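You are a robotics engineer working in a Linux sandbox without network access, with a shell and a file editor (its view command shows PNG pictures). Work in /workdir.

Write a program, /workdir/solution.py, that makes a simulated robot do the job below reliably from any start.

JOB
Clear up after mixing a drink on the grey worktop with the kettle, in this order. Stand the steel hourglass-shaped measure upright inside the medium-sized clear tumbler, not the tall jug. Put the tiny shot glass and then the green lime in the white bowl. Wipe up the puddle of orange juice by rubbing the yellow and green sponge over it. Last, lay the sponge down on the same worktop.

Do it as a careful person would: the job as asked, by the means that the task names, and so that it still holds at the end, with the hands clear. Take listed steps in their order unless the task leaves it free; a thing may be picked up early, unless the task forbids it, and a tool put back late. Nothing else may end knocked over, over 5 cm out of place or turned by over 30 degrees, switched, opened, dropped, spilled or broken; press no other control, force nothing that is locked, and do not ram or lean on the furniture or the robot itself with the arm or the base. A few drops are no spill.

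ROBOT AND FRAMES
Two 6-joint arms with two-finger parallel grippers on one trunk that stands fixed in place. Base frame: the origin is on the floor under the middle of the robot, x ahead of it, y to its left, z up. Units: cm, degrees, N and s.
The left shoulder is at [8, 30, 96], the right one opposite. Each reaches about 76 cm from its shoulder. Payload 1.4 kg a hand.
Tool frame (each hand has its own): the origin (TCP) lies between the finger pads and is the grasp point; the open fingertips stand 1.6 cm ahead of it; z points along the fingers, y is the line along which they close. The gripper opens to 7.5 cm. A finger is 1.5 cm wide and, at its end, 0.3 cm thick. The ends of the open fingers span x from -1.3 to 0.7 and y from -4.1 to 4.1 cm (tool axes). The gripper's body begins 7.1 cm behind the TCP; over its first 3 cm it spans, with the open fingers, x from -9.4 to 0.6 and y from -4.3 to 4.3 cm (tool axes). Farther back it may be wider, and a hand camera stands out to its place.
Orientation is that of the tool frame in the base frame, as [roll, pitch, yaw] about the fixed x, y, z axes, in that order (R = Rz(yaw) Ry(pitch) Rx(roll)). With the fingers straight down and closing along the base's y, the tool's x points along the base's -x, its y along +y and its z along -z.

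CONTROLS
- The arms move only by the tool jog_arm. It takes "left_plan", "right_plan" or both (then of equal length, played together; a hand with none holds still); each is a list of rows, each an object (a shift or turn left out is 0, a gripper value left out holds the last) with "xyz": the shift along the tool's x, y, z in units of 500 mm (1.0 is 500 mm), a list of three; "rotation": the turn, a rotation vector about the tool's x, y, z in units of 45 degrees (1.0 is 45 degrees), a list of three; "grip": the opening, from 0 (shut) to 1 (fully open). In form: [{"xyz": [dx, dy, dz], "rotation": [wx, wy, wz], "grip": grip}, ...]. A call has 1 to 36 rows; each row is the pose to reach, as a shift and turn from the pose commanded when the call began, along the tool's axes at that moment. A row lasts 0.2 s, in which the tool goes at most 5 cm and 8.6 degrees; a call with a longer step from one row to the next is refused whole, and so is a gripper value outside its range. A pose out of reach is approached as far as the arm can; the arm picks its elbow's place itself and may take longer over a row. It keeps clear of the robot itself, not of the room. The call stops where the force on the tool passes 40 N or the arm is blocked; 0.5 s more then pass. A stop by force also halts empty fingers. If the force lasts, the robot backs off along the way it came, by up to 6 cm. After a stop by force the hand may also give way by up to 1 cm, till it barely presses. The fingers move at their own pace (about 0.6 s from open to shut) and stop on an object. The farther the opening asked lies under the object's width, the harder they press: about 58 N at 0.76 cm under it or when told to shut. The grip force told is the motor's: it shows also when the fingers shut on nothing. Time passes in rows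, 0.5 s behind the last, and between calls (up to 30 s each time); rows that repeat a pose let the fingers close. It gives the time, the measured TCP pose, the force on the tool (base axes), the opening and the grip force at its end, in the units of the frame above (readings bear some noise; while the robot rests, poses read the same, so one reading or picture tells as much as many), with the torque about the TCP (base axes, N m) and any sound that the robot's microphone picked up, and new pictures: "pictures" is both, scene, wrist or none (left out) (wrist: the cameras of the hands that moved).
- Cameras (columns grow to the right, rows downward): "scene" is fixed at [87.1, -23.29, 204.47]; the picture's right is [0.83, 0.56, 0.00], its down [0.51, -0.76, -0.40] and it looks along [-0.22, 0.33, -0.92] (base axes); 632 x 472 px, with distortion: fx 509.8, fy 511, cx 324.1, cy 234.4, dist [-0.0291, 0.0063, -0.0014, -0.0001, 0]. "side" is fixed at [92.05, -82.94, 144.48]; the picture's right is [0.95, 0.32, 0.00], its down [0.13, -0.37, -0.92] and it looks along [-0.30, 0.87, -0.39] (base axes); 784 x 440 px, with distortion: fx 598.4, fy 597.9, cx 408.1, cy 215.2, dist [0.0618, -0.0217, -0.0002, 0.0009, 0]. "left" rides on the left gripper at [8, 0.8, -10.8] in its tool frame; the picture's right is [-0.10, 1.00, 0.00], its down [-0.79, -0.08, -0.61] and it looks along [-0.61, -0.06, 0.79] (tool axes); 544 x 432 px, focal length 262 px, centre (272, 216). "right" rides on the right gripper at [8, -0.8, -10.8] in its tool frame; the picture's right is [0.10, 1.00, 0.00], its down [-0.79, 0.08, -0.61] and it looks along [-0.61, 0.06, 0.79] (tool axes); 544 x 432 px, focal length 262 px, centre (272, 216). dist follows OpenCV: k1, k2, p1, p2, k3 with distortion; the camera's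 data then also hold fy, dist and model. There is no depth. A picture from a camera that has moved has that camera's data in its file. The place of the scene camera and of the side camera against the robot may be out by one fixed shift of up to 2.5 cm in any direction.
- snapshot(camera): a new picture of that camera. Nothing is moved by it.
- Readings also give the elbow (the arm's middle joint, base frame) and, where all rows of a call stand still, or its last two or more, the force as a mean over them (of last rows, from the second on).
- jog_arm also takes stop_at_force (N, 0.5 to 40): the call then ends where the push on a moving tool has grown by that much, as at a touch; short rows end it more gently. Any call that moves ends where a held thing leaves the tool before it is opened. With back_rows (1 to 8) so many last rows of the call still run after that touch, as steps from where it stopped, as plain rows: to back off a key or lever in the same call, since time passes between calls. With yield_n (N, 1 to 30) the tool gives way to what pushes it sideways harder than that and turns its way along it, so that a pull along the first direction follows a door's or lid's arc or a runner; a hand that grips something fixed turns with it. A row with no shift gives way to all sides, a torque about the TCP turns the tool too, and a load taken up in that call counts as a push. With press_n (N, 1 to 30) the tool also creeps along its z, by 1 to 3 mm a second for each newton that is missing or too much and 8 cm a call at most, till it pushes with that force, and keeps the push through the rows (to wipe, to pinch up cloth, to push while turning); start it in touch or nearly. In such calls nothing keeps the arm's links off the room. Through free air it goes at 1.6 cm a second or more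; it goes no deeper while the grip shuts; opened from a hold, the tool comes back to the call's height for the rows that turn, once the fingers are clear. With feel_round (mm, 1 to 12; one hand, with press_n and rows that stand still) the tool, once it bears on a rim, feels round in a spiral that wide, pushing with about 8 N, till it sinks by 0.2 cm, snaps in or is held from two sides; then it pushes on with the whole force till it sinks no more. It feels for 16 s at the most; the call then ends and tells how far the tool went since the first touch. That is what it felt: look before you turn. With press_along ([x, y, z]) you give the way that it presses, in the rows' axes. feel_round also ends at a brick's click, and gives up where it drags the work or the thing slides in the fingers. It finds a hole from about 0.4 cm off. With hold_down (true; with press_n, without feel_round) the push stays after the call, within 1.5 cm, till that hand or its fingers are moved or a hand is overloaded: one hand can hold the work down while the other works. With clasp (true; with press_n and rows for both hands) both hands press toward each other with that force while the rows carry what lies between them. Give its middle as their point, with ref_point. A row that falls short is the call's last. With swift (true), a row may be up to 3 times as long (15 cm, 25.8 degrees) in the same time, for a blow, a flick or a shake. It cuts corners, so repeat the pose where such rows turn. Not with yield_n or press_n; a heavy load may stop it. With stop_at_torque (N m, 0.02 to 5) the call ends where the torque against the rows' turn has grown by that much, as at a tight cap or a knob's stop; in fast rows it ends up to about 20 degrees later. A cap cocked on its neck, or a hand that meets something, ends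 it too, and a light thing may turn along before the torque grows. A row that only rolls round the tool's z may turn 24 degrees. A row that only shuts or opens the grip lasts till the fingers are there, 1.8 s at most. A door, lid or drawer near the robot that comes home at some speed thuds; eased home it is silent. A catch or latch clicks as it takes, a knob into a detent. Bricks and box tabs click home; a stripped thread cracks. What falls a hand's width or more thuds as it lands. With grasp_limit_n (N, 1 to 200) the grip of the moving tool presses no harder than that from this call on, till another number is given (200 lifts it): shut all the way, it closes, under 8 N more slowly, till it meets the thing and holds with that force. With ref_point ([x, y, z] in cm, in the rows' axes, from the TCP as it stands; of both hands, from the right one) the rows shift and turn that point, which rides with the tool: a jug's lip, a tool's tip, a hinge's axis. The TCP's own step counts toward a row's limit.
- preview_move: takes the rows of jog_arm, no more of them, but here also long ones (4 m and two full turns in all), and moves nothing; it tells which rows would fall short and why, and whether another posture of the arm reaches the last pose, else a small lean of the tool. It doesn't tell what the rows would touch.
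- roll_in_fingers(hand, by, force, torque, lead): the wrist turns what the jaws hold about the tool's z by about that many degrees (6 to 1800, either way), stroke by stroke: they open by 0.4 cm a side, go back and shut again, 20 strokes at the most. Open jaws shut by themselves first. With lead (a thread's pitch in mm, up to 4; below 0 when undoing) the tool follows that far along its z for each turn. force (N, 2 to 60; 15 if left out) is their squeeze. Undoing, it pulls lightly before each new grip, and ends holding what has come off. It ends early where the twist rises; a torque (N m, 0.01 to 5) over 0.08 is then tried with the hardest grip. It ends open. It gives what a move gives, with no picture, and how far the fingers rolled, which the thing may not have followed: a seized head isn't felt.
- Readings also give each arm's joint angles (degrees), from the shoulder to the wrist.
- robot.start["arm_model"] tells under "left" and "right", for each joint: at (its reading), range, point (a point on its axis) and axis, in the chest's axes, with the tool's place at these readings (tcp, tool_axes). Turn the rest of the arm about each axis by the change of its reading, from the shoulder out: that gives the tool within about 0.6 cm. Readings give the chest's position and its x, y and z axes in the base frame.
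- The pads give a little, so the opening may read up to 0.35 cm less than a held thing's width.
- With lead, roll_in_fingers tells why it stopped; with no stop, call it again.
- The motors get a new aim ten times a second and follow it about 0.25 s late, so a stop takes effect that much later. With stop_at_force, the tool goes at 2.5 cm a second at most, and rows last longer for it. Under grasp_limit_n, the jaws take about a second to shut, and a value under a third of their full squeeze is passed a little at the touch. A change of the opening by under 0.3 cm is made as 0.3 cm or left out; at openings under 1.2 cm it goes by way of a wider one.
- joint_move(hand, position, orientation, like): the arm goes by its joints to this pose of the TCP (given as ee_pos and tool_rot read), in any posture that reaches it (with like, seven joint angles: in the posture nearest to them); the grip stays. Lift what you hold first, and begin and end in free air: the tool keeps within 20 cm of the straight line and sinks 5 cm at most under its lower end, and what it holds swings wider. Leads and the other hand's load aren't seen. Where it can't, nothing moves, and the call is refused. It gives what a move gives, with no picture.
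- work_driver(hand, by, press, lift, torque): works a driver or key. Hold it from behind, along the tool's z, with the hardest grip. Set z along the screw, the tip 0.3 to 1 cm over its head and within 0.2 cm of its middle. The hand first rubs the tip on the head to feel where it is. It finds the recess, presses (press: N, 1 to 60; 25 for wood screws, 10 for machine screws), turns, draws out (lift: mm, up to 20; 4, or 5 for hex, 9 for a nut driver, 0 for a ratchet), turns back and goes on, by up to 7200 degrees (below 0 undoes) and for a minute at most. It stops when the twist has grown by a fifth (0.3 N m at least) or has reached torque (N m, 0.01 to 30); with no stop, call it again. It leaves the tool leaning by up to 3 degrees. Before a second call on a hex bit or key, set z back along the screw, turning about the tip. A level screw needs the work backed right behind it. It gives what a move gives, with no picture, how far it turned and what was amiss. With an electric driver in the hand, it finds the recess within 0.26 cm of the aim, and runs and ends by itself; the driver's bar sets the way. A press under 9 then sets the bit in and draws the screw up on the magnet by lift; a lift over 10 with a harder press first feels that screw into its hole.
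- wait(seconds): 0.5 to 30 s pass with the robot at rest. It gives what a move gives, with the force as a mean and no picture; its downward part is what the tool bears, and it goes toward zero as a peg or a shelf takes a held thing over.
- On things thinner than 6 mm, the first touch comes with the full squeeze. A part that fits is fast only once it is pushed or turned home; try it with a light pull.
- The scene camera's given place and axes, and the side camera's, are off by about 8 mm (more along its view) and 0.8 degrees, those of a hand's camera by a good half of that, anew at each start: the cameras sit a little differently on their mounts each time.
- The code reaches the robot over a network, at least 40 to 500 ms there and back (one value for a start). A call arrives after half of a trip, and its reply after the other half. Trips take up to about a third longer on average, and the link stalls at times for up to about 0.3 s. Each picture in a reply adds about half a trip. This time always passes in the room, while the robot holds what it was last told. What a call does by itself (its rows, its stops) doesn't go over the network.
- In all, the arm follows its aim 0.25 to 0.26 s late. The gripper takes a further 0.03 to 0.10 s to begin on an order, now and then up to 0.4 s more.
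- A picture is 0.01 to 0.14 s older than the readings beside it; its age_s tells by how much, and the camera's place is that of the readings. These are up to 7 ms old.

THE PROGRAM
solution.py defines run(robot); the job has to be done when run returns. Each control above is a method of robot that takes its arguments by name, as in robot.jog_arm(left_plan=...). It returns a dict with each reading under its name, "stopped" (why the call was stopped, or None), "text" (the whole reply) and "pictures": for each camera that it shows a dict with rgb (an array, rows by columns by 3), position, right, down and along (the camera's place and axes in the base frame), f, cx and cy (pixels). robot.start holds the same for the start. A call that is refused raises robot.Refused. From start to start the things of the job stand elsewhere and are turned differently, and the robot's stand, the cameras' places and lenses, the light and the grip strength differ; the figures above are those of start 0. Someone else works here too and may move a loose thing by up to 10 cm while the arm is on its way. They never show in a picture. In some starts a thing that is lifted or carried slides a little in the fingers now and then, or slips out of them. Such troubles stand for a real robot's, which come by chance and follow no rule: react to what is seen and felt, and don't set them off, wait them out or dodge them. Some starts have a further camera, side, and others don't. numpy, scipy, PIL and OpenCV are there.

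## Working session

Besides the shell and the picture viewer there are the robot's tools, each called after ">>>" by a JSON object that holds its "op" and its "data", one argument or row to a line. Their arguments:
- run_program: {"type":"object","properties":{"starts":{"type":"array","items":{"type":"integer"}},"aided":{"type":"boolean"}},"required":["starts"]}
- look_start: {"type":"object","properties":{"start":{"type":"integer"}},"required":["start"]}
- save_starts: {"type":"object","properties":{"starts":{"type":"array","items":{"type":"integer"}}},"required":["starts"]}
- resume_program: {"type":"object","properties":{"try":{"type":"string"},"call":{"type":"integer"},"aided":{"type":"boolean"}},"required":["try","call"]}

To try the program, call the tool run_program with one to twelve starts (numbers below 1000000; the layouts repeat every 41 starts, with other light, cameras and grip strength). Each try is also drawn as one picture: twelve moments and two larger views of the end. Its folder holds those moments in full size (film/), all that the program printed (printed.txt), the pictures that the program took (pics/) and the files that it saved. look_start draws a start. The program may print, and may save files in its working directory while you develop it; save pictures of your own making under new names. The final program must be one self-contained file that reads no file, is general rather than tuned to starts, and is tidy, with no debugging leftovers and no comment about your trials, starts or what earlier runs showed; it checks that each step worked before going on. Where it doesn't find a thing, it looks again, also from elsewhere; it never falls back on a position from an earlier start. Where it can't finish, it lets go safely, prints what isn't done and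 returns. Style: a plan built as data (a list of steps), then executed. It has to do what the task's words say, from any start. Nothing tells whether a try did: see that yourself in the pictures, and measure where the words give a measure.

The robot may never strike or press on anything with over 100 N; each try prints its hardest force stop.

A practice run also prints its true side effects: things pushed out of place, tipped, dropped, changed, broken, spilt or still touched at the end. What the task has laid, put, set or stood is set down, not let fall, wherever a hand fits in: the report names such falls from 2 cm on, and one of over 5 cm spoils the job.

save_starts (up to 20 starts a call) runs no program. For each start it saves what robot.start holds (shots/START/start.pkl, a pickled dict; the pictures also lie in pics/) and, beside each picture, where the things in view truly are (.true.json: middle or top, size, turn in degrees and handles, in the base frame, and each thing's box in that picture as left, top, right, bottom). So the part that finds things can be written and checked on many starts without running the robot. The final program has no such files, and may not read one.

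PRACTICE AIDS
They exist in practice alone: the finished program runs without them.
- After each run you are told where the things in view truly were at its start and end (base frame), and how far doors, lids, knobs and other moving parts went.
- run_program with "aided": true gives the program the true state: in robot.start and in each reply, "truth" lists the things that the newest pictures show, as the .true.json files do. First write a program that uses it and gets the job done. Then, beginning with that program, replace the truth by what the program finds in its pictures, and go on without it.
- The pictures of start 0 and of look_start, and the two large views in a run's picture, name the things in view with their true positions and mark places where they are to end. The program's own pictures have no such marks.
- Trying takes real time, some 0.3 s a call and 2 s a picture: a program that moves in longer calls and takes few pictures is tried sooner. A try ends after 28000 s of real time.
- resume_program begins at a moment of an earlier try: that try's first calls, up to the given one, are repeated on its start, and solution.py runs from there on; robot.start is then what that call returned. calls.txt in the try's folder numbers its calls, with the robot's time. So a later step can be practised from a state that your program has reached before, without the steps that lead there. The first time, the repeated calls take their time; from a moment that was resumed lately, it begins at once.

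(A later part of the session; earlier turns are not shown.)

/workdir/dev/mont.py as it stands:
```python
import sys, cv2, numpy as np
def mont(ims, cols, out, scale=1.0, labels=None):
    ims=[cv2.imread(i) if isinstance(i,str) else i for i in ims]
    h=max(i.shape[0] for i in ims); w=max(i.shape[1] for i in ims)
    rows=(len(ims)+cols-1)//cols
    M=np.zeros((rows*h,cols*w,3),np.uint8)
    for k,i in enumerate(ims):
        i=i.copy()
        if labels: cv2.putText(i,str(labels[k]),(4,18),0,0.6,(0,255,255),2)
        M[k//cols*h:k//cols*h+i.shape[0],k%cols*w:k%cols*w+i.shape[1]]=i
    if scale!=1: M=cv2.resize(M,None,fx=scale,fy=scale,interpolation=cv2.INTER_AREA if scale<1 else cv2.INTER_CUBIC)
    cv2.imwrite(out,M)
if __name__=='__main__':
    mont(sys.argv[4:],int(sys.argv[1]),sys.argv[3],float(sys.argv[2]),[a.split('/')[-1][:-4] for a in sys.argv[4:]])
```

```bash
cd /workdir; cat > dev/truth.py <<'E'
import json,glob,pickle,os
import numpy as np
def truth(i):
    T={}
    for f in sorted(glob.glob(f'/workdir/shots/{i}/pics/*.true.json')):
        for t in json.load(open(f))['things']: T.setdefault(t['name'],t)
    return T
def start(i): return pickle.load(open(f'/workdir/shots/{i}/start.pkl','rb'))
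def starts(): return sorted(int(p.split('/')[-2]) for p in glob.glob('/workdir/shots/*/start.pkl'))
E
python3 -c "
import sys; sys.path.insert(0,'dev')
from truth import *
for i in starts():
    T=truth(i); d=start(i)
    s=f'{i:2d} '
    for n in ['spirit measure','whisky tumbler','shot glass','lime','cereal bowl','sponge','mug','kettle switch']:
        s+=n[:3]+(' %2.0f %3.0f|'%tuple(T[n]['centre'][:2]) if n in T else ' -- |')
    w=T.get('left wet bar worktop',{'top':None,'yaw':0})
    print(s,w['top'],w['yaw'], 'L',np.round(d['left_ee_pos']),'R',np.round(d['right_ee_pos']),'side' in d['pictures'])
for i in starts():
    T=truth(i); d=start(i)
    p=d['pictures']['scene']
    print(i,[T[n]['size'] for n in ['spirit measure','whisky tumbler','shot glass','cereal bowl'] if n in T],p['position'].round(),p['f'],p['rgb'].shape[:2],d['left_tool_rot'],d['chest position'])
"
```

```text
 0 spi 67  24|whi 71  10|sho 80  15|lim 52  12|cer 72 -10|spo 53 -16|mug 63  38|ket 76  30| [80.8, 13.1, 91.0] -90.0 L [40. 30. 89.] R [ 40. -30.  88.] True
 1 spi 50  41|whi 54  28|sho 56  19|lim 38  30|cer 59   5|spo 44  -2|mug 48  53|ket 61  45| [65.8, 28.1, 91.0] -90.0 L [ 24.  46. 103.] R [ 50. -30.  88.] True
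 2 spi 44  15|whi 54  15|sho 63   7|lim 52   6|cer 59 -15|spo 41 -27|mug 48  33|ket 61  25| [65.8, 8.1, 91.0] -90.0 L [30. 25. 88.] R [ 30. -38.  89.] True
 3 spi 45  31|whi 51  22|sho 58  13|lim 39  13|cer 60  -4|spo 40 -19|mug 48  43|ket 61  35| [65.8, 18.1, 91.0] -90.0 L [23. 50. 89.] R [ 29. -38.  88.] True
 4 spi 41  29|whi 52  16|sho 66  16|lim 38  14|cer 60  -5|spo 44 -11|mug 48  43|ket 61  35| [65.8, 18.1, 91.0] -90.0 L [23. 50. 88.] R [ 30. -25.  88.] True
 5 spi 61  31|whi -- |sho 66   8|lim 64  19|cer 69  -5|spo 49 -18|mug 58  43|ket -- | [75.8, 18.1, 91.0] -90.0 L [30. 56. 88.] R [ 40. -30.  88.] True
 6 spi 39  14|whi 56  17|sho 56   0|lim 46   6|cer 59 -16|spo 42 -19|mug 48  33|ket 61  25| [65.8, 8.1, 91.0] -90.0 L [30. 25. 88.] R [ 29. -38.  88.] True
 7 spi 46  31|whi 52  19|sho 61  18|lim 37  18|cer 60  -5|spo 44 -12|mug 48  43|ket 61  35| [65.8, 18.1, 91.0] -90.0 L [29. 38. 88.] R [ 30. -24.  88.] True
 8 spi 42  13|whi -- |sho 59   8|lim 42  -4|cer 65 -20|spo 50 -20|mug 53  28|ket 66  20| None 0 L [31. 30. 89.] R [ 31. -30.  88.] True
 9 spi 59  25|whi 78  17|sho 65   6|lim 50  17|cer 69  -5|spo 51 -15|mug 58  43|ket 71  35| [75.8, 18.1, 91.0] -90.0 L [40. 30. 88.] R [ 40. -30.  88.] True
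10 spi 39  18|whi 54  16|sho 66   6|lim 40   7|cer 59 -15|spo 39 -24|mug 48  33|ket 61  25| [65.8, 8.1, 91.0] -90.0 L [29. 38. 88.] R [ 29. -38.  88.] True
11 spi 47  27|whi 65  18|sho 51  14|lim 37  25|cer 59  -5|spo 43 -10|mug 48  43|ket 61  35| [65.8, 18.1, 91.0] -90.0 L [29. 38. 88.] R [ 30. -25.  88.] True
12 spi 46  18|whi 56  19|sho 62   2|lim 41   8|cer 58 -14|spo 43 -22|mug 48  33|ket 61  25| [65.8, 8.1, 91.0] -90.0 L [31. 30. 90.] R [ 30. -24.  90.] True
13 spi 45  13|whi 68   2|sho 55   4|lim 45   1|cer 59 -21|spo 44 -29|mug 48  28|ket 61  20| [65.8, 3.1, 91.0] -90.0 L [30. 25. 89.] R [ 30. -25.  88.] True
14 spi 43  28|whi 57  26|sho 56  15|lim 39  16|cer 58  -4|spo 43  -8|mug 48  43|ket 61  35| [65.8, 18.1, 91.0] -90.0 L [29. 38. 88.] R [ 30. -24.  88.] True
15 spi 47  18|whi 58  10|sho 56   0|lim 44   8|cer 59 -15|spo 42 -27|mug 48  33|ket 61  25| [65.8, 8.1, 91.0] -90.0 L [30. 25. 88.] R [ 29. -38.  88.] True
16 spi 54  33|whi -- |sho 60  20|lim 48  12|cer 68  -6|spo 49 -16|mug 58  43|ket -- | [75.8, 18.1, 91.0] -90.0 L [29. 57. 89.] R [ 40. -30.  88.] True
17 spi 54  -0|whi 63   5|sho 54  -7|lim 45  -0|cer 59 -20|spo 42 -31|mug 48  28|ket 61  20| [65.8, 3.1, 91.0] -90.0 L [30. 24. 88.] R [ 29. -38.  88.] True
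18 spi 56  24|whi 65  10|sho 66  -1|lim 50   7|cer 69 -15|spo 54 -17|mug 58  33|ket 71  25| [75.8, 8.1, 91.0] -90.0 L [40. 30. 89.] R [ 40. -30.  88.] True
19 spi 39  23|whi -- |sho 57   7|lim 43   4|cer 59 -15|spo 41 -19|mug 48  33|ket 61  25| [65.8, 8.1, 91.0] -90.0 L [29. 38. 88.] R [ 29. -38.  88.] True
20 spi 42  22|whi 57  15|sho 58   4|lim 47   7|cer 58 -14|spo 40 -27|mug 48  33|ket 61  25| [65.8, 8.1, 91.0] -90.0 L [30. 25. 89.] R [ 29. -38.  88.] True
22 spi 39  27|whi 56  25|sho 67  17|lim 53  12|cer 60  -5|spo 44 -16|mug 48  43|ket 61  35| [65.8, 18.1, 91.0] -90.0 L [29. 38. 88.] R [ 30. -24.  88.] True
23 spi 56  16|whi 64   7|sho 54   2|lim 45   8|cer 59 -15|spo 43 -22|mug 48  33|ket 61  25| [65.8, 8.1, 91.0] -90.0 L [30. 24. 88.] R [ 30. -24.  88.] True
24 spi 46  23|whi 68  18|sho 53  15|lim 38  14|cer 60  -6|spo 43 -11|mug 48  43|ket 61  35| [65.8, 18.1, 91.0] -90.0 L [30. 25. 88.] R [ 30. -24.  88.] True
25 spi 39  22|whi 56  16|sho 57   5|lim 46   5|cer 60 -16|spo 44 -27|mug 48  33|ket 61  25| [65.8, 8.1, 91.0] -90.0 L [29. 38. 88.] R [ 30. -25.  88.] True
26 spi 49  21|whi 64   9|sho 54   6|lim 37  17|cer 59 -16|spo 38 -29|mug 48  33|ket 61  25| [65.8, 8.1, 91.0] -90.0 L [ 31.  30. 103.] R [ 24. -46. 103.] True
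27 spi 56  22|whi 62   8|sho 52   4|lim 41   7|cer 59 -14|spo 40 -17|mug 48  33|ket 61  25| [65.8, 8.1, 91.0] -90.0 L [30. 25. 88.] R [ 30. -38.  88.] True
28 spi 51  24|whi -- |sho 50   8|lim 39  16|cer 58 -11|spo 40 -20|mug 48  38|ket 61  30| [65.8, 13.1, 91.0] -90.0 L [29. 38. 88.] R [ 29. -38.  88.] True
29 spi 47  14|whi 66  17|sho 56  12|lim 39  24|cer 59  -5|spo 46 -19|mug 48  43|ket 61  35| [65.8, 18.1, 91.0] -90.0 L [29. 38. 88.] R [ 30. -25.  88.] True
30 spi 49  15|whi -- |sho 56   3|lim 44   4|cer 65 -16|spo 44 -17|mug 53  33|ket 66  25| [70.8, 8.1, 91.0] -90.0 L [30. 30. 89.] R [ 31. -30.  88.] True
31 spi 53  30|whi -- |sho 52  22|lim 42  15|cer 58  -4|spo 42 -14|mug 48  43|ket 61  35| [65.8, 18.1, 91.0] -90.0 L [23. 50. 89.] R [ 30. -24.  88.] True
32 spi 54  15|whi 70   9|sho 56   4|lim 40   4|cer 59 -15|spo 42 -23|mug 48  33|ket 61  25| [65.8, 8.1, 91.0] -90.0 L [30. 24. 88.] R [ 30. -24.  89.] True
33 spi 39  24|whi 50  24|sho 61  13|lim 41  15|cer 60  -6|spo 42 -12|mug 48  43|ket 61  35| [65.8, 18.1, 91.0] -90.0 L [29. 38. 89.] R [ 30. -25.  88.] True
34 spi 52  16|whi -- |sho 56  -1|lim 48   3|cer 64 -20|spo 50 -30|mug 53  28|ket 66  20| [70.8, 3.1, 91.0] -90.0 L [31. 30. 88.] R [ 31. -30.  88.] True
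35 spi 45  23|whi 70   8|sho 54   8|lim 38  13|cer 59 -15|spo 44 -22|mug 48  33|ket 61  25| [65.8, 8.1, 91.0] -90.0 L [30. 25. 88.] R [ 30. -24.  88.] True
36 spi 38  24|whi 67  16|sho 49  20|lim 40  14|cer 59  -5|spo 40 -16|mug 48  43|ket 61  35| [65.8, 18.1, 91.0] -90.0 L [29. 38. 88.] R [ 29. -38.  88.] True
37 spi 55  22|whi -- |sho 61   1|lim 49   7|cer 64 -15|spo 48 -19|mug 53  33|ket 66  25| [70.8, 8.1, 91.0] -90.0 L [31. 30. 89.] R [ 31. -30.  88.] True
38 spi 53  25|whi 55  16|sho 66   7|lim 39  14|cer 59 -10|spo 45 -15|mug 48  38|ket 61  30| [65.8, 13.1, 91.0] -90.0 L [30. 24. 89.] R [ 30. -24.  89.] True
39 spi 38  21|whi 56  26|sho 56   6|lim 39  13|cer 59  -5|spo 41  -9|mug 48  43|ket 61  35| [65.8, 18.1, 91.0] -90.0 L [29. 38. 88.] R [ 30. -24.  88.] True
0 [[4.4, 4.2, 8.8], [8.0, 7.6, 8.8], [4.8, 4.6, 6.0], [15.0, 14.8, 6.8]] [ 87. -23. 204.] 509.8 (472, 632) [-179.7, -0.2, 179.7] [-0.01, 0.01, 96.0]
1 [[4.4, 4.2, 8.8], [8.0, 7.6, 8.8], [4.8, 4.6, 6.0], [15.0, 14.8, 6.8]] [ 74.  37. 211.] 396.0 (472, 632) [179.4, 0.0, -179.8] [-0.01, -0.01, 95.99]
2 [[4.4, 4.2, 8.8], [8.0, 7.6, 8.8], [4.8, 4.6, 6.0], [15.0, 14.8, 6.8]] [ 74.  26. 208.] 350.8 (472, 632) [179.6, -0.3, 179.9] [0.0, 0.01, 95.99]
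3 [[4.4, 4.2, 8.8], [8.0, 7.6, 8.8], [4.8, 4.6, 6.0], [15.0, 14.8, 6.8]] [ 38.  35. 211.] 499.6 (472, 632) [179.8, 0.3, -179.7] [-0.0, -0.0, 96.0]
4 [[4.4, 4.2, 8.8], [8.0, 7.6, 8.8], [4.8, 4.6, 6.0], [15.0, 14.8, 6.8]] [ 50.  20. 210.] 536.8 (472, 632) [179.5, -0.2, -179.8] [-0.0, 0.0, 95.98]
5 [[4.4, 4.2, 8.8], [4.8, 4.6, 6.0], [15.0, 14.8, 6.8]] [ 64.  29. 211.] 436.6 (472, 632) [179.1, 0.6, 180.0] [-0.01, -0.01, 96.0]
6 [[4.4, 4.2, 8.8], [8.0, 7.6, 8.8], [4.8, 4.6, 6.0], [15.0, 14.8, 6.8]] [ 49.  26. 210.] 568.7 (472, 632) [-179.9, -0.6, 179.8] [-0.01, -0.01, 96.02]
7 [[4.4, 4.2, 8.8], [8.0, 7.6, 8.8], [4.8, 4.6, 6.0], [15.0, 14.8, 6.8]] [ 22.  11. 202.] 607.7 (472, 632) [179.8, 0.4, 179.4] [-0.01, 0.0, 96.0]
8 [[4.4, 4.2, 8.8], [4.8, 4.6, 6.0], [15.0, 14.8, 6.8]] [ 67.  16. 209.] 413.4 (472, 632) [179.6, 0.8, 179.6] [0.0, -0.01, 96.02]
9 [[4.4, 4.2, 8.8], [8.0, 7.6, 8.8], [4.8, 4.6, 6.0], [15.0, 14.8, 6.8]] [ 69.  34. 210.] 372.5 (472, 632) [179.7, 0.2, 179.4] [-0.01, 0.01, 95.99]
10 [[4.4, 4.2, 8.8], [8.0, 7.6, 8.8], [4.8, 4.6, 6.0], [15.0, 14.8, 6.8]] [ 24.  -1. 207.] 475.9 (472, 632) [-179.8, 0.5, 179.4] [0.0, -0.0, 96.0]
11 [[4.4, 4.2, 8.8], [8.0, 7.6, 8.8], [4.8, 4.6, 6.0], [15.0, 14.8, 6.8]] [ 49. -19. 203.] 620.5 (472, 632) [179.6, -0.1, 179.4] [0.0, -0.02, 96.0]
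12 [[4.4, 4.2, 8.8], [8.0, 7.6, 8.8], [4.8, 4.6, 6.0], [15.0, 14.8, 6.8]] [ 47.   5. 208.] 517.8 (472, 632) [179.6, 0.3, 179.5] [0.0, -0.01, 96.0]
13 [[4.4, 4.2, 8.8], [8.0, 7.6, 8.8], [4.8, 4.6, 6.0], [15.0, 14.8, 6.8]] [ 58. -33. 201.] 550.6 (472, 632) [179.8, 0.5, -179.9] [0.0, -0.01, 95.99]
14 [[4.4, 4.2, 8.8], [8.0, 7.6, 8.8], [4.8, 4.6, 6.0], [15.0, 14.8, 6.8]] [ 50.   7. 209.] 528.8 (472, 632) [179.6, 0.0, 179.6] [0.0, 0.0, 96.0]
15 [[4.4, 4.2, 8.8], [8.0, 7.6, 8.8], [4.8, 4.6, 6.0], [15.0, 14.8, 6.8]] [ 19.  10. 204.] 620.5 (472, 632) [179.7, 0.5, -180.0] [-0.01, 0.01, 96.02]
16 [[4.4, 4.2, 8.8], [4.8, 4.6, 6.0], [15.0, 14.8, 6.8]] [ 30.  -7. 204.] 403.4 (472, 632) [179.4, 0.0, -179.8] [0.0, -0.01, 95.99]
17 [[4.4, 4.2, 8.8], [8.0, 7.6, 8.8], [4.8, 4.6, 6.0], [15.0, 14.8, 6.8]] [ 51.   6. 209.] 510.0 (472, 632) [-179.7, -0.7, 180.0] [-0.0, 0.0, 96.01]
18 [[4.4, 4.2, 8.8], [8.0, 7.6, 8.8], [4.8, 4.6, 6.0], [15.0, 14.8, 6.8]] [ 40.  37. 200.] 515.1 (472, 632) [179.3, 1.2, 179.4] [-0.01, -0.02, 96.0]
19 [[4.4, 4.2, 8.8], [4.8, 4.6, 6.0], [15.0, 14.8, 6.8]] [ 83.  34. 204.] 367.8 (472, 632) [179.5, 0.1, 179.5] [0.01, -0.0, 96.0]
20 [[4.4, 4.2, 8.8], [8.0, 7.6, 8.8], [4.8, 4.6, 6.0], [15.0, 14.8, 6.8]] [ 44. -13. 210.] 437.9 (472, 632) [179.7, 0.2, -179.9] [0.0, -0.01, 96.0]
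22 [[4.4, 4.2, 8.8], [8.0, 7.6, 8.8], [4.8, 4.6, 6.0], [15.0, 14.8, 6.8]] [ 29. -13. 203.] 444.4 (472, 632) [-179.8, 0.3, -180.0] [0.01, 0.0, 96.01]
23 [[4.4, 4.2, 8.8], [8.0, 7.6, 8.8], [4.8, 4.6, 6.0], [15.0, 14.8, 6.8]] [ 48.  11. 208.] 504.7 (472, 632) [-179.6, 0.2, 179.9] [-0.0, 0.0, 96.0]
24 [[4.4, 4.2, 8.8], [8.0, 7.6, 8.8], [4.8, 4.6, 6.0], [15.0, 14.8, 6.8]] [ 22.  18. 203.] 620.5 (472, 632) [179.6, 0.3, 179.9] [0.01, -0.01, 96.01]
25 [[4.4, 4.2, 8.8], [8.0, 7.6, 8.8], [4.8, 4.6, 6.0], [15.0, 14.8, 6.8]] [ 74.  -9. 207.] 577.0 (472, 632) [-179.5, 0.0, 179.5] [0.0, 0.01, 95.98]
26 [[4.4, 4.2, 8.8], [8.0, 7.6, 8.8], [4.8, 4.6, 6.0], [15.0, 14.8, 6.8]] [ 58.   9. 217.] 445.3 (472, 632) [179.6, 0.0, 179.5] [0.0, 0.01, 96.01]
27 [[4.4, 4.2, 8.8], [8.0, 7.6, 8.8], [4.8, 4.6, 6.0], [15.0, 14.8, 6.8]] [ 17.  18. 204.] 596.9 (472, 632) [179.7, 0.1, -179.8] [0.0, -0.01, 95.99]
28 [[4.4, 4.2, 8.8], [4.8, 4.6, 6.0], [15.0, 14.8, 6.8]] [ 24.  31. 206.] 499.9 (472, 632) [179.9, 0.3, 179.4] [-0.0, 0.01, 96.0]
29 [[4.4, 4.2, 8.8], [8.0, 7.6, 8.8], [4.8, 4.6, 6.0], [15.0, 14.8, 6.8]] [ 65. -12. 204.] 504.1 (472, 632) [179.9, 0.1, 179.4] [-0.0, -0.01, 96.0]
30 [[4.4, 4.2, 8.8], [4.8, 4.6, 6.0], [15.0, 14.8, 6.8]] [ 81. -27. 201.] 519.5 (472, 632) [179.9, -0.6, 179.4] [0.0, 0.01, 95.99]
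31 [[4.4, 4.2, 8.8], [4.8, 4.6, 6.0], [15.0, 14.8, 6.8]] [ 43.  33. 208.] 506.3 (472, 632) [179.2, 1.0, -179.9] [0.01, -0.0, 96.0]
32 [[4.4, 4.2, 8.8], [8.0, 7.6, 8.8], [4.8, 4.6, 6.0], [15.0, 14.8, 6.8]] [ 70.  16. 207.] 359.5 (472, 632) [-179.6, 0.3, 179.9] [-0.01, -0.0, 96.01]
33 [[4.4, 4.2, 8.8], [8.0, 7.6, 8.8], [4.8, 4.6, 6.0], [15.0, 14.8, 6.8]] [ 22.  21. 205.] 552.1 (472, 632) [179.6, -0.1, -179.9] [-0.02, -0.01, 95.99]
34 [[4.4, 4.2, 8.8], [4.8, 4.6, 6.0], [15.0, 14.8, 6.8]] [ 61.  -8. 207.] 506.5 (472, 632) [179.6, 0.2, 179.5] [-0.01, -0.01, 96.01]
35 [[4.4, 4.2, 8.8], [8.0, 7.6, 8.8], [4.8, 4.6, 6.0], [15.0, 14.8, 6.8]] [ 58.  33. 205.] 375.1 (472, 632) [179.6, 0.4, -179.9] [0.0, -0.02, 96.01]
36 [[4.4, 4.2, 8.8], [8.0, 7.6, 8.8], [4.8, 4.6, 6.0], [15.0, 14.8, 6.8]] [ 71.   2. 214.] 514.5 (472, 632) [-179.8, 0.3, 179.4] [0.01, -0.02, 95.97]
37 [[4.4, 4.2, 8.8], [4.8, 4.6, 6.0], [15.0, 14.8, 6.8]] [ 62.  21. 208.] 385.2 (472, 632) [-179.6, 0.0, 179.5] [-0.0, -0.01, 96.01]
38 [[4.4, 4.2, 8.8], [8.0, 7.6, 8.8], [4.8, 4.6, 6.0], [15.0, 14.8, 6.8]] [ 26.  -5. 201.] 433.6 (472, 632) [-179.6, 0.3, 180.0] [0.0, -0.02, 96.0]
39 [[4.4, 4.2, 8.8], [8.0, 7.6, 8.8], [4.8, 4.6, 6.0], [15.0, 14.8, 6.8]] [ 76.   9. 209.] 560.2 (472, 632) [179.4, -0.1, -179.8] [0.01, 0.01, 96.0]
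```

```bash
cd /workdir; python3 -c "
import sys; sys.path.insert(0,'dev')
from mont import mont
import cv2
a=cv2.imread('shots/0/pics/000_side.png')
cv2.imwrite('v/a.png',cv2.resize(a[100:440,60:620],None,fx=2.6,fy=2.6,interpolation=cv2.INTER_CUBIC))
mont([f'shots/{i}/pics/000_side.png' for i in [1,3,7,11,15,24]],2,'v/m1.png',1,[1,3,7,11,15,24])
"
```

```text
(no output)
```

View /workdir/v/a.png

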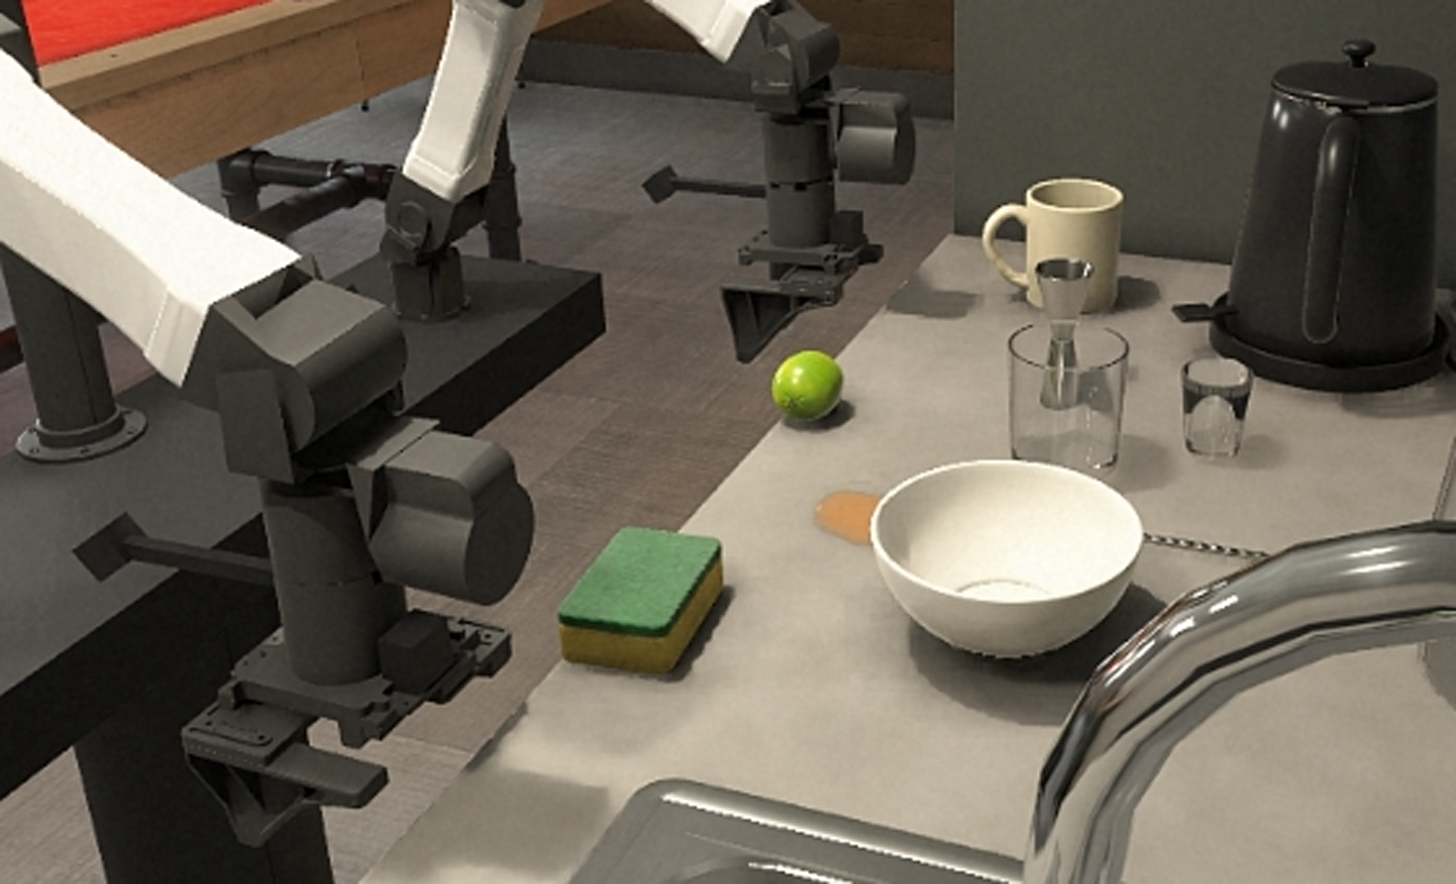

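View /workdir/v/m1.png

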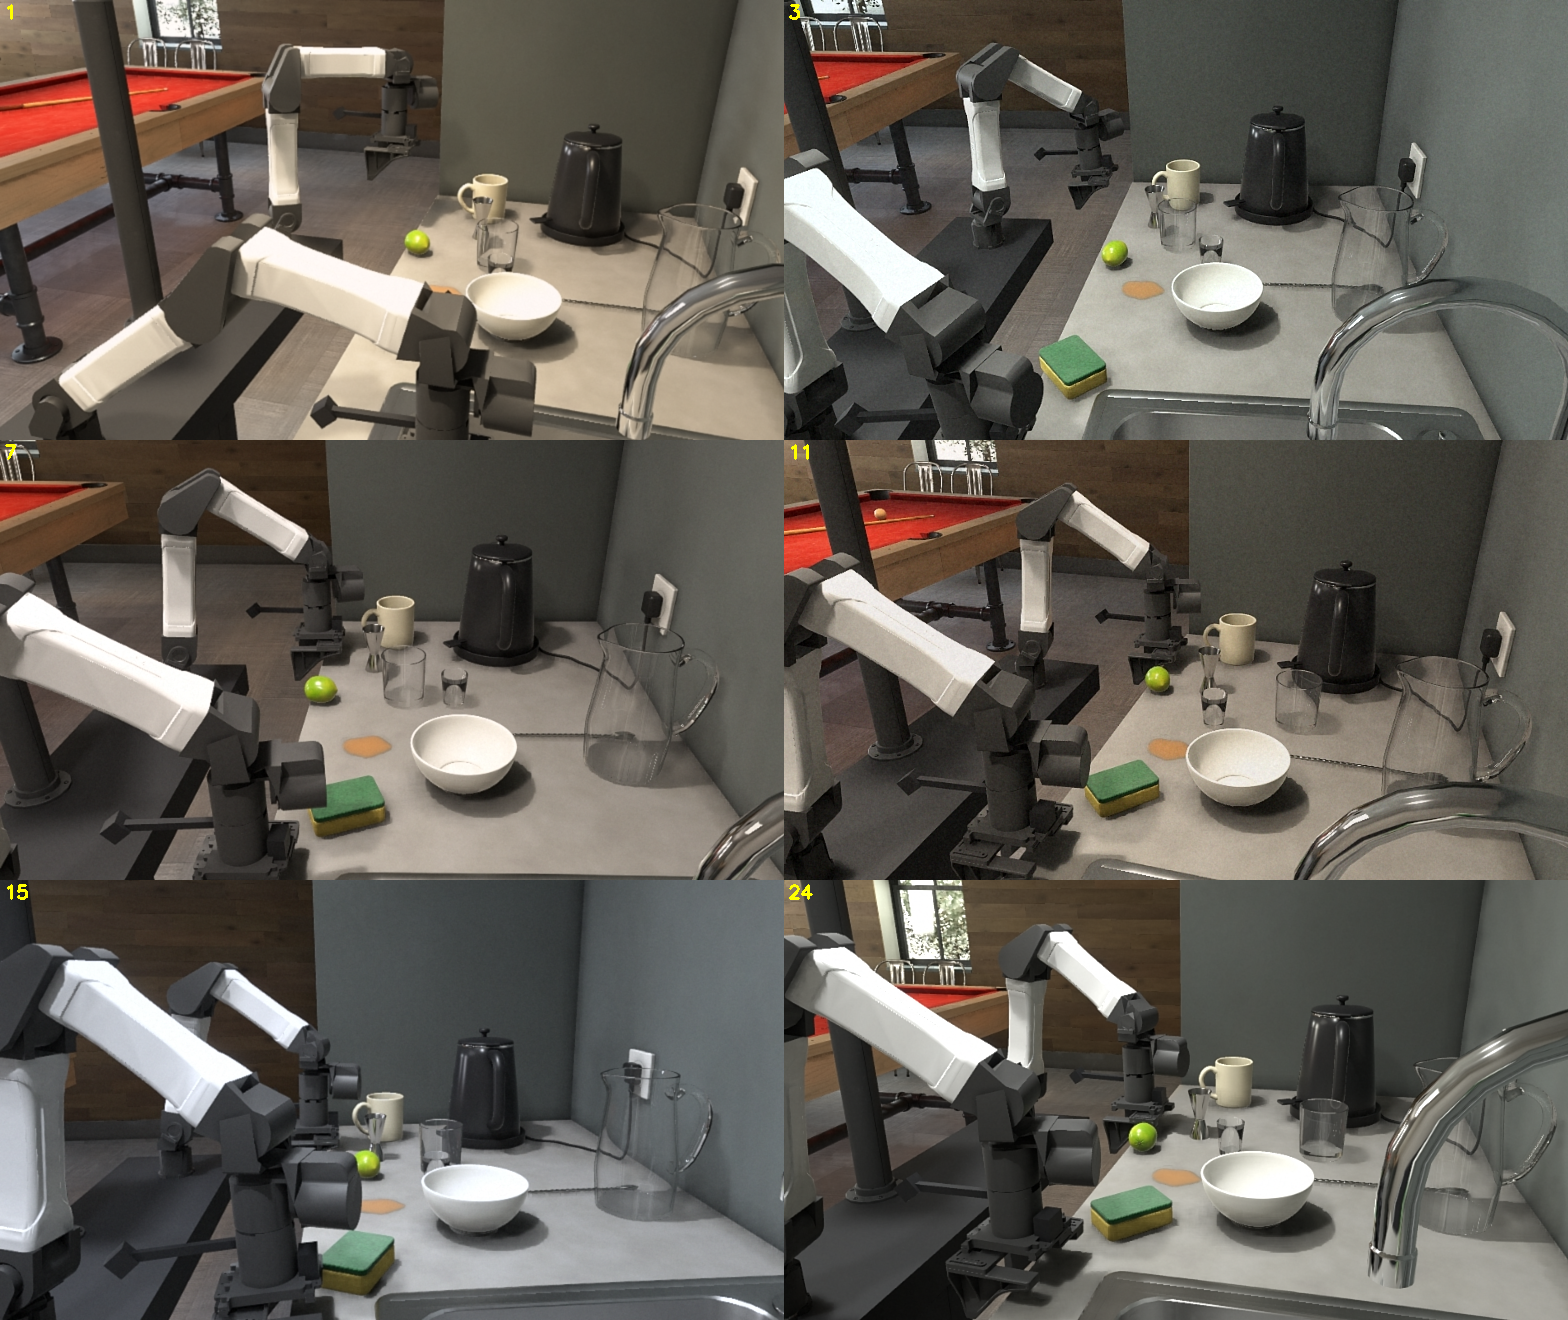

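```bash
cd /workdir; cat > dev/kin.py <<'E'
import numpy as np
from scipy.spatial.transform import Rotation as Rot
UP = np.array([0., 0., 1.])
def unit(v): 
    v=np.asarray(v,float); return v/np.linalg.norm(v,axis=-1,keepdims=True)
def rpy(a): return Rot.from_euler('xyz', a, degrees=True).as_matrix()
def attitude(yaw, pitch, roll=0.):
    """fingers lean by pitch from straight down toward the heading yaw"""
    return Rot.from_euler('ZYZ', [yaw, 180-pitch, roll], degrees=True).as_matrix()
class Kin:
    def __init__(s, start, hand):
        m = start['arm_model'][hand]
        keep=[0,1,3,4,5,6]
        s.P = np.array(m['point'])[keep] + np.array(start['chest position']).round(1)
        s.A = np.array(m['axis'])[keep]
        s.at = np.array(m['at'])[keep]
        s.range = np.array(m['range'])[keep]
        s.tcp = np.array(m['tcp'])+ np.array(start['chest position']).round(1)
        s.R = np.array(m['tool_axes']).T
        P,A=s.P,s.A
        s.side = -np.sign(A[0,2])
        s.base=P[0,:2]; s.z0=P[1,2]
        s.off=np.linalg.norm(P[1,:2]-P[0,:2])
        s.l1=np.linalg.norm(P[2]-P[1]); s.l2=np.linalg.norm(P[3]-P[2])
        W=P[5]+A[5]*((P[4]-P[5])@A[5])
        s.l3=np.linalg.norm(W-P[3])
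        s.w=s.R.T@(W-s.tcp)
        s.bend=s.at[2]-np.degrees(np.arccos(unit(P[2]-P[1])@unit(P[3]-P[2])))
    def fk(s,q):
        R=np.eye(3); t=np.zeros(3)
        for a,p,d in zip(s.A,s.P,np.radians(np.array(q)-s.at)):
            r=Rot.from_rotvec(unit(a)*d).as_matrix()
            t=t+R@(p-r@p); R=R@r
        return R@s.tcp+t, R@s.R
    def ik(s,p,R):
        W=p+R@s.w
        d=W[...,:2]-s.base
        az=np.arctan2(d[...,1],d[...,0])
        u=np.stack([np.cos(az),np.sin(az),0*az],-1); n=np.stack([-np.sin(az),np.cos(az),0*az],-1)
        z=R[...,:,2]
        zn=(z*n).sum(-1); zu=(z*u).sum(-1)
        tot=np.arctan2(zu,z[...,2])%(2*np.pi)
        r=np.linalg.norm(d,axis=-1)-s.off-s.l3*np.sin(tot); h=W[...,2]-s.z0-s.l3*np.cos(tot)
        D=np.hypot(r,h)
        c=np.clip((D*D-s.l1**2-s.l2**2)/(2*s.l1*s.l2),-1,1)
        e=np.arccos(c)
        q2=np.arctan2(r,h)-np.arctan2(s.l2*np.sin(e),s.l1+s.l2*np.cos(e))
        q3=e+np.radians(s.bend)
        q4=tot-q2-q3
        q5=np.pi/2+s.side*np.arcsin(np.clip(zn,-1,1))
        x0=u*np.cos(tot)[...,None]-UP*np.sin(tot)[...,None]
        q6=-s.side*np.arctan2((np.cross(x0,R[...,:,0])*z).sum(-1),(x0*R[...,:,0]).sum(-1))
        q=np.degrees(np.stack([-s.side*az,q2,q3,q4,q5,q6],-1))
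        return q, s.l1+s.l2-D
E
python3 -c "
import sys; sys.path.insert(0,'dev')
from truth import *; from kin import *
np.set_printoptions(precision=2,suppress=True,linewidth=200)
for i in [0,1,26]:
  d=start(i)
  for h in ['left','right']:
    k=Kin(d,h); print(k.l1,k.l2,k.l3,k.w,k.bend,k.off,k.side)
    print(k.ik(np.array(d[h+'_ee_pos']),rpy(d[h+'_tool_rot'])),d[h+'_joint angles'])
    q=np.array([20,40,60,30,60,35.]); print(k.ik(*k.fk(q)))
k=Kin(start(0),'left')
print(attitude(0,0),attitude(0,30))
for z in [93,95,97,100,105,112]:
  out=[]
  for th in range(0,91,10):
    best=0
    for x in np.arange(30,90,.5):
        q,m=k.ik(np.array([x,30,z]),attitude(0,th))
        if m>0.4 and (q>k.range[:,0]+2).all() and (q<k.range[:,1]-2).all(): best=x-6
    out.append(best)
  print(z,np.array(out))
"
```

```text
26.394620664067137 25.226442476100356 7.394085307912141 [ -4.41  -0.01 -16.63] 13.763416352607848 2.0 1.0
(array([ 0.04, 26.68, 93.23, 60.3 , 89.7 , -0.26]), np.float64(11.915327556914086)) [0.0, 26.7, 0.0, 93.2, 60.3, 89.7, -0.2]
(array([20.  , 40.01, 59.98, 30.02, 60.  , 35.01]), np.float64(4.14042867669221))
26.403789500751596 25.220033703387465 7.398163012231767 [ -4.4   -0.   -16.63] 13.745706055687762 2.0 -1.0
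(array([ 0.04, 26.87, 93.21, 59.82, 89.6 , -0.16]), np.float64(11.916370448770628)) [0.0, 26.8, 0.0, 93.3, 59.8, 89.6, -0.2]
(array([19.99, 40.01, 59.96, 30.02, 59.99, 34.99]), np.float64(4.140056729721302))
26.397003617835114 25.226858702581264 7.403394310568408 [ -4.4    0.   -16.63] 13.749871587458088 2.0041955992367613 1.0
(array([-36.2 ,   1.3 ,  90.76,  87.59,  90.49, -36.  ]), np.float64(11.219015657677751)) [-36.2, 1.3, 0.0, 90.7, 87.6, 90.5, -36.0]
(array([20.  , 39.99, 59.98, 30.04, 60.  , 35.  ]), np.float64(4.14235167856917))
26.403590664907682 25.22435529404072 7.3966291003682265 [ -4.4    0.   -16.63] 13.732488684555008 2.000024999843752 -1.0
(array([ 0.22, 51.69, 53.12, 74.48, 90.4 , -0.28]), np.float64(3.0187170158557777)) [0.2, 51.8, 0.0, 53.0, 74.5, 90.4, -0.3]
(array([20.  , 40.01, 59.99, 30.01, 59.99, 35.  ]), np.float64(4.14662855059143))
26.405185096870653 25.21687728486618 7.3916803936351245 [ -4.41  -0.   -16.64] 13.746434088416564 2.000024999843752 1.0
(array([ 0.25,  4.89, 87.49, 87.62, 90.4 , -0.25]), np.float64(10.31808503908647)) [0.2, 4.9, 0.0, 87.5, 87.6, 90.4, -0.3]
(array([20.  , 40.01, 59.98, 30.01, 60.  , 35.01]), np.float64(4.142945827232268))
26.398914750421085 25.222261992137025 7.408086782346734 [ -4.39   0.   -16.63] 13.762915106344053 2.0041955992367613 -1.0
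(array([-36.15,   1.5 ,  90.81,  87.72,  89.78, -35.85]), np.float64(11.229004359411846)) [-36.2, 1.5, 0.0, 90.8, 87.7, 89.7, -35.9]
(array([19.99, 39.99, 60.  , 30.02, 60.  , 35.  ]), np.float64(4.1437419986647015))
[[-1.  0.  0.]
 [ 0.  1.  0.]
 [-0.  0. -1.]] [[-0.87  0.    0.5 ]
 [ 0.    1.    0.  ]
 [-0.5   0.   -0.87]]
93 [42.5 48.  52.5 57.  61.5 66.  70.  73.  75.5 77. ]
95 [41.  47.  51.5 56.  61.  65.5 69.5 73.  75.5 77. ]
97 [38.5 45.5 50.5 55.  60.  64.5 68.5 72.5 75.  76.5]
100 [33.5 42.5 48.5 53.5 58.5 63.  67.5 71.5 74.5 76.5]
105 [ 0.  34.  44.5 50.  55.  60.5 65.  69.5 73.  75. ]
112 [ 0.   0.   0.  42.5 49.  55.  60.5 65.5 69.5 73. ]
```

```bash
cd /workdir; cat > dev/mot0.py <<'E'
import pickle
from scipy.spatial.transform import Slerp
LOG=[]
class Arm:
    def __init__(s, robot, hand):
        s.robot=robot; s.hand=hand; s.kin=Kin(robot.start,hand)
        s.read(robot.start); s.cp,s.cR=s.p.copy(),s.R.copy()
    def read(s,r):
        s.p=np.array(r[s.hand+'_ee_pos']); s.R=rpy(r[s.hand+'_tool_rot']); s.last=r
    def go(s,pts,grip=None,step=3.5,turn=7,hold=1,tag='',**kw):
        poses=[]; p0,R0=s.cp,s.cR
        for p,R in pts:
            p=np.array(p,float)
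            w=Rot.from_matrix(R0.T@R).as_rotvec()
            n=max(1,int(np.ceil(max(np.linalg.norm(p-p0)/step,np.degrees(np.linalg.norm(w))/turn))))
            poses+=[(p0+(p-p0)*k/n,R0@Rot.from_rotvec(w*k/n).as_matrix()) for k in range(1,n+1)]
            p0,R0=p,R
        poses+=[poses[-1]]*hold
        while poses:
            part,poses=poses[:36],poses[36:]
            rows=[dict(xyz=(s.cR.T@(p-s.cp)/50).tolist(),rotation=(Rot.from_matrix(s.cR.T@R).as_rotvec(degrees=True)/45).tolist()) for p,R in part]
            if grip is not None:
                for r in rows: r['grip']=grip
            k=dict(kw)
            if poses: k.pop('pictures',None)
            r=s.robot.jog_arm(**{s.hand+'_plan':rows},**k)
            s.read(r); s.cp,s.cR=part[-1]
            print(s.hand,tag,'cmd',s.cp.round(2),'err',(s.p-s.cp).round(2),'rot',Rot.from_matrix(s.R@s.cR.T).as_rotvec(degrees=True).round(1),'F',r[s.hand+'_force'],'gap',r[s.hand+'_finger_gap'],r['stopped'],r['time'])
            LOG.append(dict(hand=s.hand,tag=tag,cp=s.cp,cR=s.cR,r=r))
            if r['stopped']: 
                s.cp,s.cR=s.p.copy(),s.R.copy(); break
        return r
    def heading(s,p):
        d=np.array(p[:2])-s.kin.base; return np.degrees(np.arctan2(d[1],d[0]))
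    def ok(s,p,R):
        q,m=s.kin.ik(np.array(p,float),R)
        return m>0.4 and (q>s.kin.range[:,0]+2).all() and (q<s.kin.range[:,1]-2).all()
E
cat > dev/exp1.py <<'E'
def run(robot):
    np.set_printoptions(suppress=True,linewidth=200)
    T={t['name']:t for t in robot.start['truth']} if isinstance(robot.start['truth'],list) else robot.start['truth']
    print(type(robot.start['truth']), list(T))
    LOG.append(dict(hand=None,tag='start',r=robot.start))
    L,R=Arm(robot,'left'),Arm(robot,'right')
    try:
        for a in (L,R):
            a.go([(a.p*[1,1,0]+[0,0,100],a.R),([30,a.kin.base[1],112],attitude(0,25))],tag='up',pictures='wrist')
        for g in (0.5,0,1): L.go([(L.cp,L.cR)],grip=g,hold=3,tag='grip',pictures='wrist')
        for a,names in ((L,['spirit measure','lime','whisky tumbler','shot glass']),(R,['sponge','cereal bowl','lime','shot glass'])):
            for n in names:
                c=np.array(T[n]['centre']); 
                for th,dy,back,up in ((20,0,8,9),(35,20,8,9),(50,-10,7,9),(65,0,5,9)):
                    Rr=attitude(a.heading(c)+dy*a.kin.side,th)
                    p=np.array([c[0],c[1],97.])-Rr[:,2]*back+UP*up
                    if a.ok(p,Rr): a.go([(p,Rr)],tag=n,pictures='wrist')
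            a.go([([30,a.kin.base[1],112],attitude(0,25))],tag='home',pictures='both')
        print(R.last['text'])
    finally:
        pickle.dump(LOG,open('log.pkl','wb'))
E
cat dev/kin.py dev/mot0.py dev/exp1.py > solution.py
```

```text
(no output)
```

>>> {"op": "run_program", "data": {
  "starts": [2],
  "aided": true
}}

```text
start 2: the program ran to its end; ended at 51 s after 23 calls; force stops 0; side effects: sponge was laid on the spill, not wiped over it; picture: runs/003_start2/film.png
truly, at the start (base frame, cm): spirit measure middle [43.9, 14.8, 95.4], turned 17.0 degrees; tumbler top [54.2, 14.9, 92.5], turned -2.0 degrees; shot glass middle [63.2, 7.2, 94.0], turned -153.0 degrees; cereal bowl middle [59.0, -15.0, 94.4], turned 0.0 degrees; lime middle [51.9, 5.6, 93.4]; sponge middle [40.6, -27.4, 92.6]; left wet bar worktop top [65.8, 8.1, 91.0], turned -90.0 degrees; mug middle [48.0, 33.0, 95.7], turned -160.0 degrees; whisky tumbler middle [54.2, 14.9, 95.4], turned -2.0 degrees; kettle switch middle [61.3, 25.3, 94.8], turned to 0.0 degrees (shut 0.0, open 14.0); top wet bar drawer middle [59.5, 13.8, 78.7], slid to 0.0 (shut 0.0, open 47.5); second wet bar drawer middle [59.5, 13.8, 64.1], slid to 0.0 (shut 0.0, open 47.5); kettle base middle [71.0, 30.8, 92.1], turned -90.0 degrees; kettle middle [71.0, 27.7, 102.4], turned -90.0 degrees
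truly, at the end (base frame, cm): spirit measure middle [43.9, 14.8, 95.4], turned 17.0 degrees; tumbler top [54.2, 14.9, 92.5], turned -2.0 degrees; shot glass middle [63.2, 7.2, 94.0], turned -153.0 degrees; cereal bowl middle [59.0, -15.0, 94.4], turned 0.0 degrees; lime middle [51.9, 5.6, 93.4]; sponge middle [40.6, -27.4, 92.6]; left wet bar worktop top [65.8, 8.1, 91.0], turned -90.0 degrees; mug middle [48.0, 33.0, 95.7], turned -160.0 degrees; whisky tumbler middle [54.2, 14.9, 95.4], turned -2.0 degrees; kettle switch middle [61.3, 25.3, 94.8], turned to 0.0 degrees (shut 0.0, open 14.0); kettle lid middle [71.1, 30.5, 112.5], turned to -0.0 degrees (shut 0.0, open 82.0); kettle middle [71.0, 27.7, 102.4], turned -90.0 degrees
truly, parts that move: kettle switch turns from 0 (shut) to 14 (open) degrees: 0 at the start, 0 to 0 on the way, 0 at the end; top wet bar drawer slides from 0 (shut) to 475 (open) mm: 0 at the start, 0 to 0 on the way, 0 at the end; second wet bar drawer slides from 0 (shut) to 475 (open) mm: 0 at the start, 0 to 0 on the way, 0 at the end; kettle lid turns from 0 (shut) to 82 (open) degrees: -0 at the start, -0 to -0 on the way, -0 at the end
-0.3 -0.2  0.7] F [-4.3, 2.4, -3.8] gap 7.46 None 19.8
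left lime cmd [ 47.9    7.73 108.11] err [ 0.16  0.01 -0.31] rot [ 0.2  0.4 -0.1] F [4.4, -1.2, 1.4] gap 7.46 None 21.5
left whisky tumbler cmd [ 49.44  17.37 110.5 ] err [-0.24  0.09  0.06] rot [-0.  -0.   0.5] F [-2.6, 0.9, -2.9] gap 7.46 None 23.3
left whisky tumbler cmd [ 49.88  16.25 108.11] err [ 0.14 -0.02 -0.19] rot [ 0.2  0.4 -0.4] F [3.1, -0.9, 2.8] gap 7.46 None 25.1
left shot glass cmd [ 58.99   8.88 108.11] err [-0.08  0.33  0.25] rot [-0.2 -0.3  0.4] F [-4.3, 1.8, -3.4] gap 7.46 None 27.0
left home cmd [ 30.  30. 112.] err [ 0.19  0.01 -0.4 ] rot [0.4 0.3 0.4] F [1.5, -0.6, -1.5] gap 7.46 None 30.3
right sponge cmd [ 36.18 -26.16 112.55] err [-0.31 -0.15 -0.09] rot [0.3 0.7 0.3] F [-3.8, -1.8, -3.2] gap 7.5 None 32.2
right sponge cmd [ 35.4  -28.72 110.5 ] err [-0.04  0.05 -0.01] rot [ 0.2  0.5 -0.3] F [2.5, -0.5, 4.1] gap 7.5 None 34.3
right sponge cmd [ 36.08 -27.74 108.11] err [ 0.01 -0.03  0.09] rot [-0.1  0.3  0.1] F [1.8, -1.1, 2.9] gap 7.5 None 36.0
right cereal bowl cmd [ 54.17 -17.33 110.5 ] err [-0.06 -0.24  0.31] rot [ 0.  -0.7 -0.9] F [-5.1, -1.4, -3.8] gap 7.5 None 38.5
right cereal bowl cmd [ 54.64 -16.23 108.11] err [ 0.14 -0.08 -0.33] rot [-0.3  0.5  0.1] F [4.9, 1.3, 2.1] gap 7.5 None 40.3
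right lime cmd [ 48.3    1.63 110.5 ] err [ 0.  -0.1  0.4] rot [ 0.4 -0.6 -0.7] F [-5.5, -2.7, -4.6] gap 7.5 None 43.0
right lime cmd [ 48.32   2.82 108.11] err [ 0.18  0.03 -0.38] rot [-0.6  0.7  0.4] F [4.7, 3.1, 2.1] gap 7.5 None 45.0
right shot glass cmd [ 59.4    4.73 108.11] err [-0.11  0.09  0.63] rot [ 0.5 -0.8  0.3] F [1.5, 0.7, 0.5] gap 7.5 None 47.0
right home cmd [ 30. -30. 112.] err [ 0.25  0.07 -0.17] rot [ 0.   0.4 -0.1] F [0.6, 0.5, -0.2] gap 7.5 None 50.9
time: 50.9
left_ee_pos: [30.18, 30.03, 111.67]
left_tool_rot: [179.7, 24.8, -179.8]
left_force: [1.0, -0.1, -0.2]
left_moment: [0.02, -0.01, 0.06]
left_finger_gap: 7.46
left_grasp_force: 0.1
left_joint angles: [0.2, -11.4, 0.0, 82.9, 83.7, 90.5, 0.4]
left_elbow: [2.81, 30.01, 121.9]
right_ee_pos: [30.25, -29.93, 111.83]
right_tool_rot: [-180.0, 24.6, 179.9]
right_force: [0.6, 0.5, -0.2]
right_moment: [0.02, -0.02, 0.0]
right_finger_gap: 7.5
right_grasp_force: 0.2
right_joint angles: [0.2, -10.9, 0.0, 82.1, 84.2, 90.2, 0.3]
right_elbow: [3.02, -30.02, 121.9]
right joints allow a turn about the tool's z of: [130.0, -130.0]
chest position: [0.0, 0.01, 95.99]
chest axes: [[1.0, 0.0, 0.0], [0.0, 1.0, 0.0], [0.0, 0.0, 1.0]]
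```

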